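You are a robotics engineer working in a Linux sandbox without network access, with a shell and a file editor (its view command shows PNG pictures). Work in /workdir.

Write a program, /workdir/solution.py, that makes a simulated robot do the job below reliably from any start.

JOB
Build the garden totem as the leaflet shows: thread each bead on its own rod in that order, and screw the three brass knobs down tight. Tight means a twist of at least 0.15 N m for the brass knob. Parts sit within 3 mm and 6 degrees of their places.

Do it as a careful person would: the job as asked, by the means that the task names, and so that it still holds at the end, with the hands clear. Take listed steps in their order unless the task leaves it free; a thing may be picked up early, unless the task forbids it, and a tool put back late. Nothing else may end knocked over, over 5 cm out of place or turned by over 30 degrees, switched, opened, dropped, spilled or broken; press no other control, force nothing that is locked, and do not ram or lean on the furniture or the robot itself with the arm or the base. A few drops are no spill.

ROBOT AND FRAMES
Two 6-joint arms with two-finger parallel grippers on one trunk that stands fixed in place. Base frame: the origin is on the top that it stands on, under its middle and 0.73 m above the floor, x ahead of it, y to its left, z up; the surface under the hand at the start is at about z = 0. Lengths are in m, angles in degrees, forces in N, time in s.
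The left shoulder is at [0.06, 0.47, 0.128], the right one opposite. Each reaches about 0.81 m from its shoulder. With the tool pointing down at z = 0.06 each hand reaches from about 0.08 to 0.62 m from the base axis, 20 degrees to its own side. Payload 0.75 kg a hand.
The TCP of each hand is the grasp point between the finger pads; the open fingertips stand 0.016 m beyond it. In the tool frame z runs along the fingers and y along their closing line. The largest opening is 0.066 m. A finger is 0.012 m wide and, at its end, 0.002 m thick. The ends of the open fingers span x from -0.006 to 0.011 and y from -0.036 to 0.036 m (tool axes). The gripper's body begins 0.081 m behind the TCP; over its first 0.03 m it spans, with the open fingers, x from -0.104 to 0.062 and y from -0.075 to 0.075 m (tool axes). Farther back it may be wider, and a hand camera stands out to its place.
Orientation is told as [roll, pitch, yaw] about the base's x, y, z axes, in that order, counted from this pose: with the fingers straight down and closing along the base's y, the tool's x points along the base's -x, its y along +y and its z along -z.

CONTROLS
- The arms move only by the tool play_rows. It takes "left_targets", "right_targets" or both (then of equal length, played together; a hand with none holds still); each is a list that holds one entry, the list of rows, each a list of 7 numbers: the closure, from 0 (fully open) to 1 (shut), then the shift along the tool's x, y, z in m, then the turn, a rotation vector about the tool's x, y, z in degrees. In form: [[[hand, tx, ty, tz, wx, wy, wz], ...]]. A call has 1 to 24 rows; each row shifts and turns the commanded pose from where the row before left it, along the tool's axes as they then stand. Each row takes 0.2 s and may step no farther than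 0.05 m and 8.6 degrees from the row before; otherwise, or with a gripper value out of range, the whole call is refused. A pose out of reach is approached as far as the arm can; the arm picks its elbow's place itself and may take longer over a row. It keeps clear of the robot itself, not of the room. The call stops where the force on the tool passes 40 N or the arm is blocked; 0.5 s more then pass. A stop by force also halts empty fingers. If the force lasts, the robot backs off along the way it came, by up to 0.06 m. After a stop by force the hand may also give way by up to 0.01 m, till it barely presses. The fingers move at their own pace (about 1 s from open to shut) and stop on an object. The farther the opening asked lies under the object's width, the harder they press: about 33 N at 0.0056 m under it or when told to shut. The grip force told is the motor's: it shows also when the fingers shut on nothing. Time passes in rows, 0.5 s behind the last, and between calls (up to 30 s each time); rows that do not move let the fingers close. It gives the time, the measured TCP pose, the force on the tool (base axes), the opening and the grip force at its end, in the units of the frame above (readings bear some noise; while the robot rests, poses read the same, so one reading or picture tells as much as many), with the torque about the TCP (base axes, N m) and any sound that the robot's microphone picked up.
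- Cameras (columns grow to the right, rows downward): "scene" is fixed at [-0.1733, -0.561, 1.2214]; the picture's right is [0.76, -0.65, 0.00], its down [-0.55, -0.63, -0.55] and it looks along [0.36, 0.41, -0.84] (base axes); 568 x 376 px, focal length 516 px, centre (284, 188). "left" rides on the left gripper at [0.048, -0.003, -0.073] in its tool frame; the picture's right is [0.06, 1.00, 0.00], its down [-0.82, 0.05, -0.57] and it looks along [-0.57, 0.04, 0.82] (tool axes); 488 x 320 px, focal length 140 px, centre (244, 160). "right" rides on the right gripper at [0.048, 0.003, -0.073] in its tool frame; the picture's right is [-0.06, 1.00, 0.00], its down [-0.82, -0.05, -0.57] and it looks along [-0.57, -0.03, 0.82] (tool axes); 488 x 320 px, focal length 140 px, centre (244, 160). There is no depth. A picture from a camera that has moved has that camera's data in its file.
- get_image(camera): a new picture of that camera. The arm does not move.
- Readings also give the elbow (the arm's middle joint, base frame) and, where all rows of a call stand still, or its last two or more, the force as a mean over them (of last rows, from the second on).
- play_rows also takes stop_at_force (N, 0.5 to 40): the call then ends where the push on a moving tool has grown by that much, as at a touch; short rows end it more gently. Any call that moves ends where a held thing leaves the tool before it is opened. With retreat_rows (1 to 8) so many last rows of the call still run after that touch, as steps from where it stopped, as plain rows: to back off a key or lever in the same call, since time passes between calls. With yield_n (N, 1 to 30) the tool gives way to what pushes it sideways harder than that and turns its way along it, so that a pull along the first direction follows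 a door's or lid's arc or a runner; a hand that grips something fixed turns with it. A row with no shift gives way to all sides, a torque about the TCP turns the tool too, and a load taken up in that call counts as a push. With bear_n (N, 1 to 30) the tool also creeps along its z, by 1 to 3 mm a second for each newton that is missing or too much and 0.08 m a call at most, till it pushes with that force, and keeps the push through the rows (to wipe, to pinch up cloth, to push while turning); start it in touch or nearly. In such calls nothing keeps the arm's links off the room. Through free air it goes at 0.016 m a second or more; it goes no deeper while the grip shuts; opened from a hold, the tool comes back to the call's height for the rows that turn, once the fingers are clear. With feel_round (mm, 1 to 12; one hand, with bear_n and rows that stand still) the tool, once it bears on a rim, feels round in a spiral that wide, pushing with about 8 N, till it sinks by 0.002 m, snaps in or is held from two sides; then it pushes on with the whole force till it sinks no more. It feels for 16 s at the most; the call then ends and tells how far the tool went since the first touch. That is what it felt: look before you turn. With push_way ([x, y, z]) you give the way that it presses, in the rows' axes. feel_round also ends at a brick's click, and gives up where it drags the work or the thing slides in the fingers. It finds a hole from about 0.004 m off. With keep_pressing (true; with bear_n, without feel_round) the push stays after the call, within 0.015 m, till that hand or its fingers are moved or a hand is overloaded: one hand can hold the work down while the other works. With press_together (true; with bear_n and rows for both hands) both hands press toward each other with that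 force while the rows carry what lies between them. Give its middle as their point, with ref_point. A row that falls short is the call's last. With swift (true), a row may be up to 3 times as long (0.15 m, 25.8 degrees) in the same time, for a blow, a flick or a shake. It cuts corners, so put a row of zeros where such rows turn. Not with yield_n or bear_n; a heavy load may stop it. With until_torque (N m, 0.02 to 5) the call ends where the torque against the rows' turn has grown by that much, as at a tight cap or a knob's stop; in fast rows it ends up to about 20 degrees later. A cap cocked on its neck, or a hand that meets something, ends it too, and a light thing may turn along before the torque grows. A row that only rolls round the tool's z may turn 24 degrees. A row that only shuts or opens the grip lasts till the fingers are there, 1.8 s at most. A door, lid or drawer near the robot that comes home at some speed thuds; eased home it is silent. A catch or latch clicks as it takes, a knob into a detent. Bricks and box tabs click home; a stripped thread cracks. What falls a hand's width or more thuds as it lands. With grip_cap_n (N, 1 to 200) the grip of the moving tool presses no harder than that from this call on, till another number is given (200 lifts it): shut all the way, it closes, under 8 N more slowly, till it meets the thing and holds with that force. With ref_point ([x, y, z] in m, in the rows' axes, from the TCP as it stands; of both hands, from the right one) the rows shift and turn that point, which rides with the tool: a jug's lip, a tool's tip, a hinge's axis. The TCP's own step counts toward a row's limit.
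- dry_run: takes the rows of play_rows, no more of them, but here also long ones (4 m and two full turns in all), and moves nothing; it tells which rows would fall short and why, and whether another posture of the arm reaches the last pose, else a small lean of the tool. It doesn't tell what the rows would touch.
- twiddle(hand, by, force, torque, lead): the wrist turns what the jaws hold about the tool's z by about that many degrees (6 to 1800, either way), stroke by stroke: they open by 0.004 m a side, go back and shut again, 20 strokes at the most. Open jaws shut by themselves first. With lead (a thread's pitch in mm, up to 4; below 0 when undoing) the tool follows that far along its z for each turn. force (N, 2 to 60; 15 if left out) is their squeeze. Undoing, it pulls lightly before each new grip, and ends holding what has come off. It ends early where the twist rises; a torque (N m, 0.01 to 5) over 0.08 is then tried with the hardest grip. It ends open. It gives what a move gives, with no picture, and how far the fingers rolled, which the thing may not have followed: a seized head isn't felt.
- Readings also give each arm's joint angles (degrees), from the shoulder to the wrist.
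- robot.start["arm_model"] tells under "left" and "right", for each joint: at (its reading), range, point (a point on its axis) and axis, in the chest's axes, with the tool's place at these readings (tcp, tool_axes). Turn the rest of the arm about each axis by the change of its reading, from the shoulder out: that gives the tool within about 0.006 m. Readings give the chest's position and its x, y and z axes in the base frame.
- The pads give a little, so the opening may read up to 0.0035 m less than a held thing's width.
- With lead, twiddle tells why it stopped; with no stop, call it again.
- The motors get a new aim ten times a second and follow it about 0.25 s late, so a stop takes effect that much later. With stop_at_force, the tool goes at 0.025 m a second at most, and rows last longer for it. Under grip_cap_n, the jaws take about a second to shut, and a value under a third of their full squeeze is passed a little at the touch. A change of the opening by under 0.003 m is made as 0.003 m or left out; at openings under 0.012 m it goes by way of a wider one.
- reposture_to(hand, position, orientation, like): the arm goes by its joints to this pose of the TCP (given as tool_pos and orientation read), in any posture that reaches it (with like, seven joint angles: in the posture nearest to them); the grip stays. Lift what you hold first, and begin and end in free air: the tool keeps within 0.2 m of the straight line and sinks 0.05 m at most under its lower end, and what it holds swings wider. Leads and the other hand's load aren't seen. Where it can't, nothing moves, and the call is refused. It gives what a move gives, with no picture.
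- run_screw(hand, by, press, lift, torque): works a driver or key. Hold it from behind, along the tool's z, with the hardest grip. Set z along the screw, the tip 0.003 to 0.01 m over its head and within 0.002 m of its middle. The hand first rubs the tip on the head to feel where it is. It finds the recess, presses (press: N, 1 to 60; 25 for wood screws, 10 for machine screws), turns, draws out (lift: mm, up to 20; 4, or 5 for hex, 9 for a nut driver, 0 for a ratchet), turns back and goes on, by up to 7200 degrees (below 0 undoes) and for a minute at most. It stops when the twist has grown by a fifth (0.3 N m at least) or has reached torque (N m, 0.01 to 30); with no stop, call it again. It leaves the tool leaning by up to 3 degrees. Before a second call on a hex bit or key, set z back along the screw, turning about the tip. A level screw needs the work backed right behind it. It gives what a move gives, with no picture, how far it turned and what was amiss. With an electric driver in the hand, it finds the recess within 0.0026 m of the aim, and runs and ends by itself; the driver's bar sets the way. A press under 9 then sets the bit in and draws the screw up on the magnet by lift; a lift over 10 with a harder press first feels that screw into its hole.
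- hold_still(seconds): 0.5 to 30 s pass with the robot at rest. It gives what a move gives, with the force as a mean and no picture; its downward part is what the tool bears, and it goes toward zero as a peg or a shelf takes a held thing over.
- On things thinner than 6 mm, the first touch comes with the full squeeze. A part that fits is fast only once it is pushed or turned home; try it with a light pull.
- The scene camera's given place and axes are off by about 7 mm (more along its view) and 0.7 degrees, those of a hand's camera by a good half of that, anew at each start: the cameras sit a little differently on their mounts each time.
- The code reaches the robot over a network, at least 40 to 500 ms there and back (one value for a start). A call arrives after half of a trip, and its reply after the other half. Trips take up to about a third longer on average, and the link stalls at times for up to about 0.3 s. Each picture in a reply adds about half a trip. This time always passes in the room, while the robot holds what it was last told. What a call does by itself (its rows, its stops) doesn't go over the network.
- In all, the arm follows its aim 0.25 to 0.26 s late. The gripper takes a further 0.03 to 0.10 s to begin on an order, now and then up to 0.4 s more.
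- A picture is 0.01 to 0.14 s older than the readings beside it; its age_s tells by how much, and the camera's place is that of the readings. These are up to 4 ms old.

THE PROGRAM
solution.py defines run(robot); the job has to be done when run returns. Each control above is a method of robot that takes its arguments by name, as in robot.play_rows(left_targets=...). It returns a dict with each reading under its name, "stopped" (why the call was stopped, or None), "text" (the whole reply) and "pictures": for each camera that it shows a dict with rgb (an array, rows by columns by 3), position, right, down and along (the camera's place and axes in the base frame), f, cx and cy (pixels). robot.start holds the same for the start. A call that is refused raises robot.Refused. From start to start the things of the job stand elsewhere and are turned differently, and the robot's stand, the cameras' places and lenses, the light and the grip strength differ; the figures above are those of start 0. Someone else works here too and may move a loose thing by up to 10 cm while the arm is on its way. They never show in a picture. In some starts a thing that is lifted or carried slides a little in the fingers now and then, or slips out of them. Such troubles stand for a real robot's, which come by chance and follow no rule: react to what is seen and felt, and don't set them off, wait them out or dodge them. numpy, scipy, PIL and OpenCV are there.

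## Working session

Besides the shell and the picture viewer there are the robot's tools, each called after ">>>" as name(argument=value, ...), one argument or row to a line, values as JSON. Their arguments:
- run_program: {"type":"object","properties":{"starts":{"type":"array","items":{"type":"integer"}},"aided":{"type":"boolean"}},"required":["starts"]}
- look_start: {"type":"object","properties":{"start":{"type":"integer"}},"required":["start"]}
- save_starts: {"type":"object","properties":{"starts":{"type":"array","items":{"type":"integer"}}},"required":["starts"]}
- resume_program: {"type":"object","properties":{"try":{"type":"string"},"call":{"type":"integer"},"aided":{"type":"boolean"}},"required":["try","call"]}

Start 0 reads:
time: 0.0
left_tool_pos: [0.3399, 0.2442, 0.2688]
left_orientation: [0.3, 0.3, -0.2]
left_wrist_force: [-0.6, 0.0, 1.3]
left_torque: [-0.01, 0.02, 0.02]
left_finger_gap: 0.0659
left_gripper_force: 0.0
left_joint angles: [38.9, 0.9, 0.0, 81.2, 0.0, 98.4, 38.7]
left_elbow: [0.1102, 0.43, 0.4271]
right_tool_pos: [0.3515, -0.0459, 0.2352]
right_orientation: [-0.7, 0.4, 0.1]
right_wrist_force: [1.1, 0.9, 1.4]
right_torque: [-0.03, 0.02, -0.01]
right_finger_gap: 0.0659
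right_gripper_force: 0.0
right_joint angles: [55.5, 41.6, 0.0, 24.4, 0.0, 114.8, 55.3]
right_elbow: [0.198, -0.269, 0.313]
chest position: [-0.0001, 0.0001, 0.128]
chest axes: [[1.0, 0.0, 0.0], [0.0, 1.0, 0.0], [0.0, 0.0, 1.0]]
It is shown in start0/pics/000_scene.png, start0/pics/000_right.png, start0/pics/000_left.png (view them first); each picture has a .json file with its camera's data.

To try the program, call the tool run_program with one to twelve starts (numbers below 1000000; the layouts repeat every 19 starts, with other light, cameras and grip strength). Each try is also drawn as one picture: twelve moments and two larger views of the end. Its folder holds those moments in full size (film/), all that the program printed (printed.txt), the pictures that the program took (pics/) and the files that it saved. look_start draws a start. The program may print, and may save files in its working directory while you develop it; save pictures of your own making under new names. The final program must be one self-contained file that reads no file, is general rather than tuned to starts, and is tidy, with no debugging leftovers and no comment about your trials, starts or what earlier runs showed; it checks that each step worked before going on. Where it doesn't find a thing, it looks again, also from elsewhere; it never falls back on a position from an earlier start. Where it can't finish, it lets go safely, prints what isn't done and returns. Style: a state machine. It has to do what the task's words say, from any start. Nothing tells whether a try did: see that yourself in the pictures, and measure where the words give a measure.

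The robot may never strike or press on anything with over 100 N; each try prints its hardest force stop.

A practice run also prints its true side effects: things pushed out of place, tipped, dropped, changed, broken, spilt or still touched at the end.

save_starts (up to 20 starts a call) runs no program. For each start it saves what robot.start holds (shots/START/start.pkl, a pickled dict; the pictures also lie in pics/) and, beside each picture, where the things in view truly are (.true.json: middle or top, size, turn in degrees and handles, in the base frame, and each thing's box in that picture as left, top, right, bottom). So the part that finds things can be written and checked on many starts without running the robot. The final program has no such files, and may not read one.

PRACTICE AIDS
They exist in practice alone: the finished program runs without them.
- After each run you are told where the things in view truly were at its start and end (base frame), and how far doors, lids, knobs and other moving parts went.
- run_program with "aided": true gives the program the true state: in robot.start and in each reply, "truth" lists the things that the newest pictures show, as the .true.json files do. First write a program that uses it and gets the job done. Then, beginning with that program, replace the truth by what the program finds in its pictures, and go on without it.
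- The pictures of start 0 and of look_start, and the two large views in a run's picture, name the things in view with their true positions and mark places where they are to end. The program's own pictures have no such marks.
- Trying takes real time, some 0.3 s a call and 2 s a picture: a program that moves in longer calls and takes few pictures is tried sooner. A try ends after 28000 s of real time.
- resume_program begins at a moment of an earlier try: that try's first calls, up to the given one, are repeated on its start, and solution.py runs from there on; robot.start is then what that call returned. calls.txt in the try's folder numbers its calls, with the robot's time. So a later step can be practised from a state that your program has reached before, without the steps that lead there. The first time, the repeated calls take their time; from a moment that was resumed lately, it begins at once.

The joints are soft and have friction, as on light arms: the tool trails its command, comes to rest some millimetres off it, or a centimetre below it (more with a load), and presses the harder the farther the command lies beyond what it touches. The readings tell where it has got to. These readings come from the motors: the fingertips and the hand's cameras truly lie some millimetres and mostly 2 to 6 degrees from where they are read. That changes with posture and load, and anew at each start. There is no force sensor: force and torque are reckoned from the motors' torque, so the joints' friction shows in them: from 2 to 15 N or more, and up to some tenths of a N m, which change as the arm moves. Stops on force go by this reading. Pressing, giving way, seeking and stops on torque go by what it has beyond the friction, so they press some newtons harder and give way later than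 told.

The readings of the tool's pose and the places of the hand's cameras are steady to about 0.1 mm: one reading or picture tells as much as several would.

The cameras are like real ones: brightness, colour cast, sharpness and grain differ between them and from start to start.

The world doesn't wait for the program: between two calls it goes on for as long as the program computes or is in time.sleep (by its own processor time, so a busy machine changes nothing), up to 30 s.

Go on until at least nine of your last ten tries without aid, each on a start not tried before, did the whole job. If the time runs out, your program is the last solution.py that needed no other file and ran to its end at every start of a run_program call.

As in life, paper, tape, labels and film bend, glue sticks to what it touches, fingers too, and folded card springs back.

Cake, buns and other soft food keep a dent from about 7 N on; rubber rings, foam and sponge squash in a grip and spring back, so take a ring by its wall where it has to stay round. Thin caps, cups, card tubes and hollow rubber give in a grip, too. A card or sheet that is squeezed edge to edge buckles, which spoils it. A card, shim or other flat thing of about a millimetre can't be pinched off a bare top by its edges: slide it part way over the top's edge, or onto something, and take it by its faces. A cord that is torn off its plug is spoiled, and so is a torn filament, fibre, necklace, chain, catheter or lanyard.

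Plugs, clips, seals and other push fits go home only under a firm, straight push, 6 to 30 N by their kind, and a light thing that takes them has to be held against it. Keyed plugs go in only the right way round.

```bash
cd /workdir; ls -laR . | head -60; cat start0/pics/*.json; nproc; free -g; python3 -c "import cv2, scipy, numpy; print(cv2.__version__, scipy.__version__, numpy.__version__)"; python3 --version
```

```text
.:
total 16
drwxr-xr-x  4 agent agent 4096 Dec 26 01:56 .
drwxr-xr-x 22 root  root  4096 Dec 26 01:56 ..
drwxr-xr-x  2 agent agent 4096 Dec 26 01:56 pics
drwxr-xr-x  3 agent agent 4096 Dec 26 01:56 start0

./pics:
total 8
drwxr-xr-x 2 agent agent 4096 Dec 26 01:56 .
drwxr-xr-x 4 agent agent 4096 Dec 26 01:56 ..

./start0:
total 12
drwxr-xr-x 3 agent agent 4096 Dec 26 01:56 .
drwxr-xr-x 4 agent agent 4096 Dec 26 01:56 ..
drwxr-xr-x 2 agent agent 4096 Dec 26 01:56 pics

./start0/pics:
total 876
drwxr-xr-x 2 agent agent   4096 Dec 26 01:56 .
drwxr-xr-x 3 agent agent   4096 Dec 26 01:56 ..
-rw-r--r-- 1 agent agent    198 Jan  1  1970 000_left.json
-rw-r--r-- 1 agent agent 231234 Jan  1  1970 000_left.png
-rw-r--r-- 1 agent agent    201 Jan  1  1970 000_right.json
-rw-r--r-- 1 agent agent 271971 Jan  1  1970 000_right.png
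-rw-r--r-- 1 agent agent    199 Jan  1  1970 000_scene.json
-rw-r--r-- 1 agent agent 365537 Jan  1  1970 000_scene.png
{"position": [0.2929, 0.2403, 0.3423], "right": [-0.0574, 0.9984, 0.0075], "down": [0.8206, 0.0429, 0.5699], "along": [0.5687, 0.0388, -0.8216], "f": 140.0, "cx": 244.0, "cy": 160.0, "age_s": 0.031}{"position": [0.3037, -0.0426, 0.3086], "right": [0.0574, 0.9983, -0.0115], "down": [0.8214, -0.0407, 0.5689], "along": [0.5674, -0.0422, -0.8224], "f": 140.0, "cx": 244.0, "cy": 160.0, "age_s": 0.046}{"position": [-0.1733, -0.561, 1.2214], "right": [0.7571, -0.6533, 0.0], "down": [-0.5474, -0.6344, -0.5458], "along": [0.3566, 0.4132, -0.8379], "f": 516.5, "cx": 284.0, "cy": 188.0, "age_s": 0.075}2
               total        used        free      shared  buff/cache   available
Mem:               3           0           3           0           0           3
Swap:              0           0           0
4.12.0 1.16.1 2.3.5
Python 3.13.15
```

View /workdir/start0/pics/000_scene.png

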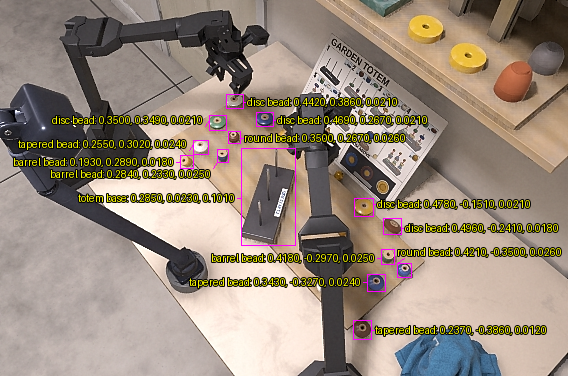

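View /workdir/start0/pics/000_right.png

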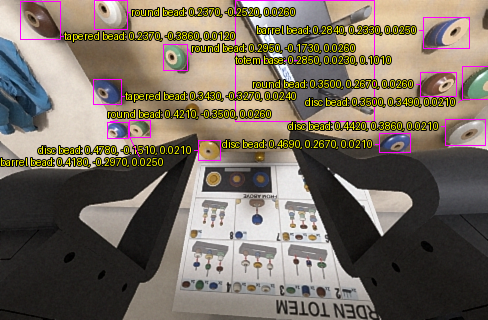

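View /workdir/start0/pics/000_left.png

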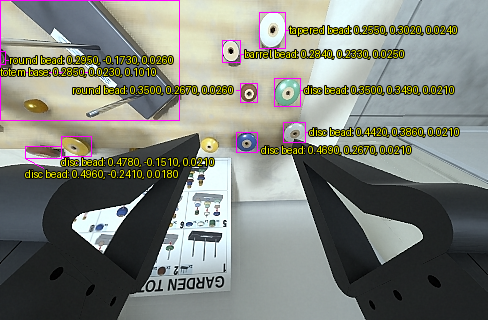

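>>> save_starts(
  starts=[0,1,2,3,4,5,6,7,8,9,10,11,12,13,14,15,16,17,18],
)

```text
shots/0: start.pkl, pics/000_scene.true.json, pics/000_right.true.json, pics/000_left.true.json
shots/1: start.pkl, pics/000_scene.true.json, pics/000_right.true.json, pics/000_left.true.json
shots/2: start.pkl, pics/000_scene.true.json, pics/000_right.true.json, pics/000_left.true.json
shots/3: start.pkl, pics/000_scene.true.json, pics/000_right.true.json, pics/000_left.true.json
shots/4: start.pkl, pics/000_scene.true.json, pics/000_right.true.json, pics/000_left.true.json
shots/5: start.pkl, pics/000_scene.true.json, pics/000_right.true.json, pics/000_left.true.json
shots/6: start.pkl, pics/000_scene.true.json, pics/000_right.true.json, pics/000_left.true.json
shots/7: start.pkl, pics/000_scene.true.json, pics/000_right.true.json, pics/000_left.true.json
shots/8: start.pkl, pics/000_scene.true.json, pics/000_right.true.json, pics/000_left.true.json
shots/9: start.pkl, pics/000_scene.true.json, pics/000_right.true.json, pics/000_left.true.json
shots/10: start.pkl, pics/000_scene.true.json, pics/000_right.true.json, pics/000_left.true.json
shots/11: start.pkl, pics/000_scene.true.json, pics/000_right.true.json, pics/000_left.true.json
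shots/12: start.pkl, pics/000_scene.true.json, pics/000_right.true.json, pics/000_left.true.json
shots/13: start.pkl, pics/000_scene.true.json, pics/000_right.true.json, pics/000_left.true.json
shots/14: start.pkl, pics/000_scene.true.json, pics/000_right.true.json, pics/000_left.true.json
shots/15: start.pkl, pics/000_scene.true.json, pics/000_right.true.json, pics/000_left.true.json
shots/16: start.pkl, pics/000_scene.true.json, pics/000_right.true.json, pics/000_left.true.json
shots/17: start.pkl, pics/000_scene.true.json, pics/000_right.true.json, pics/000_left.true.json
shots/18: start.pkl, pics/000_scene.true.json, pics/000_right.true.json, pics/000_left.true.json
```

```bash
cd /workdir; ls -R shots/0; for c in scene right left; do echo; echo $c; cat shots/0/pics/000_$c.true.json; done; python3 -c "
import pickle
d=pickle.load(open('shots/0/start.pkl','rb'))
for k,v in d.items():
    if k=='pictures':
        for c,p in v.items(): print(c,{kk:(vv.shape if kk=='rgb' else vv) for kk,vv in p.items()})
    else: print(k,repr(v))
"
```

```text
shots/0:
pics
start.pkl

shots/0/pics:
000_left.json
000_left.png
000_left.true.json
000_right.json
000_right.png
000_right.true.json
000_scene.json
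000_scene.png
000_scene.true.json

scene
{"time_s": 0.0, "things": [{"name": "totem base", "centre": [0.285, 0.023, 0.101], "size": [0.23, 0.09, 0.179], "yaw": 35.0, "tilt": 0, "foot_top_z": [0.012, 0.191], "box": [241, 148, 295, 245]}, {"name": "disc bead", "centre": [0.35, 0.349, 0.021], "size": [0.052, 0.052, 0.017], "yaw": 90.0, "tilt": 0, "foot_top_z": [0.012, 0.029], "box": [209, 115, 226, 130]}, {"name": "round bead", "centre": [0.237, -0.252, 0.026], "size": [0.035, 0.035, 0.028], "yaw": -128.0, "tilt": 0, "foot_top_z": [0.012, 0.04]}, {"name": "tapered bead", "centre": [0.237, -0.386, 0.012], "size": [0.043, 0.043, 0.023], "yaw": 77.0, "tilt": 0, "foot_top_z": [0.0, 0.023], "box": [353, 320, 371, 339]}, {"name": "disc bead", "centre": [0.469, 0.267, 0.021], "size": [0.052, 0.052, 0.017], "yaw": 86.0, "tilt": 0, "foot_top_z": [0.012, 0.029], "box": [256, 112, 273, 126]}, {"name": "barrel bead", "centre": [0.193, 0.289, 0.018], "size": [0.03, 0.03, 0.026], "yaw": -10.0, "tilt": 28, "foot_top_z": [-0.002, 0.037], "box": [180, 155, 193, 168]}, {"name": "barrel bead", "centre": [0.284, 0.233, 0.025], "size": [0.03, 0.03, 0.026], "yaw": -95.0, "tilt": 0, "foot_top_z": [0.012, 0.038], "box": [217, 149, 228, 162]}, {"name": "disc bead", "centre": [0.478, -0.151, 0.021], "size": [0.052, 0.052, 0.017], "yaw": 4.0, "tilt": 0, "foot_top_z": [0.012, 0.029], "box": [354, 198, 373, 216]}, {"name": "round bead", "centre": [0.295, -0.173, 0.026], "size": [0.035, 0.035, 0.028], "yaw": -4.0, "tilt": 0, "foot_top_z": [0.012, 0.04]}, {"name": "tapered bead", "centre": [0.255, 0.302, 0.024], "size": [0.043, 0.043, 0.023], "yaw": -101.0, "tilt": 0, "foot_top_z": [0.012, 0.035], "box": [193, 140, 208, 154]}, {"name": "disc bead", "centre": [0.496, -0.241, 0.018], "size": [0.052, 0.052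, 0.017], "yaw": -74.0, "tilt": 33, "foot_top_z": [-0.007, 0.043], "box": [383, 218, 401, 234]}, {"name": "round bead", "centre": [0.421, -0.35, 0.026], "size": [0.035, 0.035, 0.028], "yaw": -24.0, "tilt": 0, "foot_top_z": [0.012, 0.04], "box": [397, 263, 411, 277]}, {"name": "round bead", "centre": [0.35, 0.267, 0.026], "size": [0.035, 0.035, 0.028], "yaw": 90.0, "tilt": 0, "foot_top_z": [0.012, 0.04], "box": [228, 131, 240, 143]}, {"name": "disc bead", "centre": [0.442, 0.386, 0.021], "size": [0.052, 0.052, 0.017], "yaw": 93.0, "tilt": 0, "foot_top_z": [0.012, 0.029], "box": [226, 94, 243, 108]}, {"name": "tapered bead", "centre": [0.343, -0.327, 0.024], "size": [0.043, 0.043, 0.023], "yaw": -17.0, "tilt": 0, "foot_top_z": [0.012, 0.035], "box": [367, 274, 385, 291]}, {"name": "barrel bead", "centre": [0.418, -0.297, 0.025], "size": [0.03, 0.03, 0.026], "yaw": -87.0, "tilt": 0, "foot_top_z": [0.012, 0.038], "box": [381, 249, 394, 264]}]}
right
{"time_s": 0.0, "things": [{"name": "totem base", "centre": [0.285, 0.023, 0.101], "size": [0.23, 0.09, 0.179], "yaw": 35.0, "tilt": 0, "foot_top_z": [0.012, 0.191], "box": [235, 0, 374, 121]}, {"name": "disc bead", "centre": [0.35, 0.349, 0.021], "size": [0.052, 0.052, 0.017], "yaw": 90.0, "tilt": 0, "foot_top_z": [0.012, 0.029], "box": [462, 66, 488, 99]}, {"name": "round bead", "centre": [0.237, -0.252, 0.026], "size": [0.035, 0.035, 0.028], "yaw": -128.0, "tilt": 0, "foot_top_z": [0.012, 0.04], "box": [94, 0, 127, 29]}, {"name": "tapered bead", "centre": [0.237, -0.386, 0.012], "size": [0.043, 0.043, 0.023], "yaw": 77.0, "tilt": 0, "foot_top_z": [0.0, 0.023], "box": [20, 1, 60, 39]}, {"name": "disc bead", "centre": [0.469, 0.267, 0.021], "size": [0.052, 0.052, 0.017], "yaw": 86.0, "tilt": 0, "foot_top_z": [0.012, 0.029], "box":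 [379, 133, 410, 152]}, {"name": "barrel bead", "centre": [0.193, 0.289, 0.018], "size": [0.03, 0.03, 0.026], "yaw": -10.0, "tilt": 28, "foot_top_z": [-0.002, 0.037]}, {"name": "barrel bead", "centre": [0.284, 0.233, 0.025], "size": [0.03, 0.03, 0.026], "yaw": -95.0, "tilt": 0, "foot_top_z": [0.012, 0.038], "box": [423, 17, 469, 48]}, {"name": "disc bead", "centre": [0.478, -0.151, 0.021], "size": [0.052, 0.052, 0.017], "yaw": 4.0, "tilt": 0, "foot_top_z": [0.012, 0.029], "box": [198, 140, 220, 160]}, {"name": "round bead", "centre": [0.295, -0.173, 0.026], "size": [0.035, 0.035, 0.028], "yaw": -4.0, "tilt": 0, "foot_top_z": [0.012, 0.04], "box": [163, 44, 187, 70]}, {"name": "tapered bead", "centre": [0.255, 0.302, 0.024], "size": [0.043, 0.043, 0.023], "yaw": -101.0, "tilt": 0, "foot_top_z": [0.012, 0.035]}, {"name": "disc bead", "centre": [0.496, -0.241, 0.018], "size": [0.052, 0.052, 0.017], "yaw": -74.0, "tilt": 33, "foot_top_z": [-0.007, 0.043]}, {"name": "round bead", "centre": [0.421, -0.35, 0.026], "size": [0.035, 0.035, 0.028], "yaw": -24.0, "tilt": 0, "foot_top_z": [0.012, 0.04], "box": [107, 122, 128, 138]}, {"name": "round bead", "centre": [0.35, 0.267, 0.026], "size": [0.035, 0.035, 0.028], "yaw": 90.0, "tilt": 0, "foot_top_z": [0.012, 0.04], "box": [420, 72, 456, 96]}, {"name": "disc bead", "centre": [0.442, 0.386, 0.021], "size": [0.052, 0.052, 0.017], "yaw": 93.0, "tilt": 0, "foot_top_z": [0.012, 0.029], "box": [445, 119, 485, 145]}, {"name": "tapered bead", "centre": [0.343, -0.327, 0.024], "size": [0.043, 0.043, 0.023], "yaw": -17.0, "tilt": 0, "foot_top_z": [0.012, 0.035], "box": [93, 79, 121, 104]}, {"name": "barrel bead", "centre": [0.418, -0.297, 0.025], "size": [0.03, 0.03, 0.026], "yaw": -87.0, "tilt": 0, "foot_top_z": [0.012, 0.038], "box": [129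, 120, 150, 137]}]}
left
{"time_s": 0.0, "things": [{"name": "totem base", "centre": [0.285, 0.023, 0.101], "size": [0.23, 0.09, 0.179], "yaw": 35.0, "tilt": 0, "foot_top_z": [0.012, 0.191], "box": [0, 0, 179, 120]}, {"name": "disc bead", "centre": [0.35, 0.349, 0.021], "size": [0.052, 0.052, 0.017], "yaw": 90.0, "tilt": 0, "foot_top_z": [0.012, 0.029], "box": [274, 78, 300, 106]}, {"name": "round bead", "centre": [0.237, -0.252, 0.026], "size": [0.035, 0.035, 0.028], "yaw": -128.0, "tilt": 0, "foot_top_z": [0.012, 0.04]}, {"name": "tapered bead", "centre": [0.237, -0.386, 0.012], "size": [0.043, 0.043, 0.023], "yaw": 77.0, "tilt": 0, "foot_top_z": [0.0, 0.023]}, {"name": "disc bead", "centre": [0.469, 0.267, 0.021], "size": [0.052, 0.052, 0.017], "yaw": 86.0, "tilt": 0, "foot_top_z": [0.012, 0.029], "box": [236, 132, 257, 152]}, {"name": "barrel bead", "centre": [0.193, 0.289, 0.018], "size": [0.03, 0.03, 0.026], "yaw": -10.0, "tilt": 28, "foot_top_z": [-0.002, 0.037]}, {"name": "barrel bead", "centre": [0.284, 0.233, 0.025], "size": [0.03, 0.03, 0.026], "yaw": -95.0, "tilt": 0, "foot_top_z": [0.012, 0.038], "box": [222, 40, 240, 62]}, {"name": "disc bead", "centre": [0.478, -0.151, 0.021], "size": [0.052, 0.052, 0.017], "yaw": 4.0, "tilt": 0, "foot_top_z": [0.012, 0.029], "box": [61, 136, 91, 156]}, {"name": "round bead", "centre": [0.295, -0.173, 0.026], "size": [0.035, 0.035, 0.028], "yaw": -4.0, "tilt": 0, "foot_top_z": [0.012, 0.04], "box": [0, 51, 5, 64]}, {"name": "tapered bead", "centre": [0.255, 0.302, 0.024], "size": [0.043, 0.043, 0.023], "yaw": -101.0, "tilt": 0, "foot_top_z": [0.012, 0.035], "box": [259, 12, 285, 48]}, {"name": "disc bead", "centre": [0.496, -0.241, 0.018], "size": [0.052, 0.052, 0.017], "yaw": -74.0, "tilt": 33, "foot_top_z": [-0.007, 0.043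], "box": [25, 146, 61, 158]}, {"name": "round bead", "centre": [0.421, -0.35, 0.026], "size": [0.035, 0.035, 0.028], "yaw": -24.0, "tilt": 0, "foot_top_z": [0.012, 0.04]}, {"name": "round bead", "centre": [0.35, 0.267, 0.026], "size": [0.035, 0.035, 0.028], "yaw": 90.0, "tilt": 0, "foot_top_z": [0.012, 0.04], "box": [240, 83, 257, 102]}, {"name": "disc bead", "centre": [0.442, 0.386, 0.021], "size": [0.052, 0.052, 0.017], "yaw": 93.0, "tilt": 0, "foot_top_z": [0.012, 0.029], "box": [283, 122, 305, 142]}, {"name": "tapered bead", "centre": [0.343, -0.327, 0.024], "size": [0.043, 0.043, 0.023], "yaw": -17.0, "tilt": 0, "foot_top_z": [0.012, 0.035]}, {"name": "barrel bead", "centre": [0.418, -0.297, 0.025], "size": [0.03, 0.03, 0.026], "yaw": -87.0, "tilt": 0, "foot_top_z": [0.012, 0.038]}]}stopped None
text 'time: 0.0\nleft_tool_pos: [0.3399, 0.2442, 0.2688]\nleft_orientation: [0.3, 0.3, -0.2]\nleft_wrist_force: [-0.6, 0.0, 1.3]\nleft_torque: [-0.01, 0.02, 0.02]\nleft_finger_gap: 0.0659\nleft_gripper_force: 0.0\nleft_joint angles: [38.9, 0.9, 0.0, 81.2, 0.0, 98.4, 38.7]\nleft_elbow: [0.1102, 0.43, 0.4271]\nright_tool_pos: [0.3515, -0.0459, 0.2352]\nright_orientation: [-0.7, 0.4, 0.1]\nright_wrist_force: [1.1, 0.9, 1.4]\nright_torque: [-0.03, 0.02, -0.01]\nright_finger_gap: 0.0659\nright_gripper_force: 0.0\nright_joint angles: [55.5, 41.6, 0.0, 24.4, 0.0, 114.8, 55.3]\nright_elbow: [0.198, -0.269, 0.313]\nchest position: [-0.0001, 0.0001, 0.128]\nchest axes: [[1.0, 0.0, 0.0], [0.0, 1.0, 0.0], [0.0, 0.0, 1.0]]'
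time 0.0
left_tool_pos [0.3399, 0.2442, 0.2688]
left_orientation [0.3, 0.3, -0.2]
left_wrist_force [-0.6, 0.0, 1.3]
left_torque [-0.01, 0.02, 0.02]
left_finger_gap 0.0659
left_gripper_force 0.0
left_joint angles [38.9, 0.9, 0.0, 81.2, 0.0, 98.4, 38.7]
left_elbow [0.1102, 0.43, 0.4271]
right_tool_pos [0.3515, -0.0459, 0.2352]
right_orientation [-0.7, 0.4, 0.1]
right_wrist_force [1.1, 0.9, 1.4]
right_torque [-0.03, 0.02, -0.01]
right_finger_gap 0.0659
right_gripper_force 0.0
right_joint angles [55.5, 41.6, 0.0, 24.4, 0.0, 114.8, 55.3]
right_elbow [0.198, -0.269, 0.313]
chest position [-0.0001, 0.0001, 0.128]
chest axes [[1.0, 0.0, 0.0], [0.0, 1.0, 0.0], [0.0, 0.0, 1.0]]
scene {'position': array([-0.1733, -0.561 ,  1.2214]), 'right': array([ 0.7571, -0.6533,  0.    ]), 'down': array([-0.5474, -0.6344, -0.5458]), 'along': array([ 0.3566,  0.4132, -0.8379]), 'f': 516.5, 'cx': 284.0, 'cy': 188.0, 'age_s': 0.075, 'rgb': (376, 568, 3)}
right {'position': array([ 0.3037, -0.0426,  0.3086]), 'right': array([ 0.0574,  0.9983, -0.0115]), 'down': array([ 0.8214, -0.0407,  0.5689]), 'along': array([ 0.5674, -0.0422, -0.8224]), 'f': 140.0, 'cx': 244.0, 'cy': 160.0, 'age_s': 0.046, 'rgb': (320, 488, 3)}
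left {'position': array([0.2929, 0.2403, 0.3423]), 'right': array([-0.0574,  0.9984,  0.0075]), 'down': array([0.8206, 0.0429, 0.5699]), 'along': array([ 0.5687,  0.0388, -0.8216]), 'f': 140.0, 'cx': 244.0, 'cy': 160.0, 'age_s': 0.031, 'rgb': (320, 488, 3)}
arm_model {'left': {'at': [38.91, 0.88, 0.0, 81.19, -0.02, 98.44, 38.7], 'range': [[-175.0, 175.0], [-104.0, 70.0], [0.0, 0.0], [2.0, 178.0], [-175.0, 175.0], [-105.0, 126.0], [-175.0, 175.0]], 'point': [[0.06, 0.47, -0.048], [0.06, 0.47, 0.0], [0.06, 0.47, 0.0], [0.1099, 0.4297, 0.2991], [0.2641, 0.3053, 0.3267], [0.3412, 0.2431, 0.3405], [0.3405, 0.2437, 0.2357]], 'axis': [[0.0, 0.0, -1.0], [0.6281, 0.7781, 0.0], [0.0, 0.0, 0.0], [0.6281, 0.7781, 0.0], [-0.7707, 0.6221, -0.1379], [0.628, 0.7782, 0.0004], [0.0067, -0.0059, 1.0]], 'slides': [False, False, False, False, False, False, False], 'tcp': [0.3399, 0.2442, 0.1407], 'tool_axes': [[-1.0, 0.0027, 0.0059], [0.0028, 1.0, 0.0059], [-0.0059, 0.0059, -1.0]]}, 'right': {'at': [55.51, 41.57, 0.0, 24.45, 0.01, 114.83, 55.35], 'range': [[-175.0, 175.0], [-104.0, 70.0], [0.0, 0.0], [2.0, 178.0], [-175.0, 175.0], [-105.0, 126.0], [-175.0, 175.0]], 'point': [[0.06, -0.47, -0.048], [0.06, -0.47, 0.0], [0.06, -0.47, 0.0], [0.198, -0.2692, 0.185], [0.3014, -0.1186, 0.2662], [0.3532, -0.0433, 0.3069], [0.3523, -0.0446, 0.2021]], 'axis': [[0.0, 0.0, 1.0], [-0.8242, 0.5663, 0.0], [0.0, 0.0, 0.0], [-0.8242, 0.5663, 0.0], [0.5174, 0.7531, 0.4064], [-0.8242, 0.5662, 0.0001], [-0.0085, -0.0122, -0.9999]], 'slides': [False, False, False, False, False, False, False], 'tcp': [0.3516, -0.0457, 0.1072], 'tool_axes': [[-1.0, -0.002, 0.0077], [-0.0021, 0.9999, -0.0121], [-0.0077, -0.0122, -0.9999]]}}
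```

```bash
cd /workdir; mkdir -p v; cat > mont.py <<'E'
import sys, numpy as np
from PIL import Image, ImageDraw
def mont(files, out, cols=2, scale=1, labels=None):
    ims=[Image.open(f).convert('RGB') if isinstance(f,str) else Image.fromarray(f) for f in files]
    ims=[i.resize((int(i.width*scale),int(i.height*scale)),Image.LANCZOS) for i in ims]
    w=max(i.width for i in ims);h=max(i.height for i in ims)
    rows=(len(ims)+cols-1)//cols
    M=Image.new('RGB',(w*cols,h*rows))
    for k,i in enumerate(ims):
        d=ImageDraw.Draw(i)
        l=labels[k] if labels else (files[k] if isinstance(files[k],str) else str(k))
        d.text((2,2),str(l)[-40:],fill=(255,0,255))
        M.paste(i,((k%cols)*w,(k//cols)*h))
    M.save(out)
if __name__=='__main__':
    mont(sys.argv[4:],sys.argv[1],int(sys.argv[2]),float(sys.argv[3]))
E
python3 mont.py v/a.png 3 1 shots/{0..8}/pics/000_scene.png; python3 mont.py v/b.png 3 1 shots/{9..18}/pics/000_scene.png; python3 mont.py v/c.png 1 3 shots/0/pics/000_right.png
```

```text
(no output)
```

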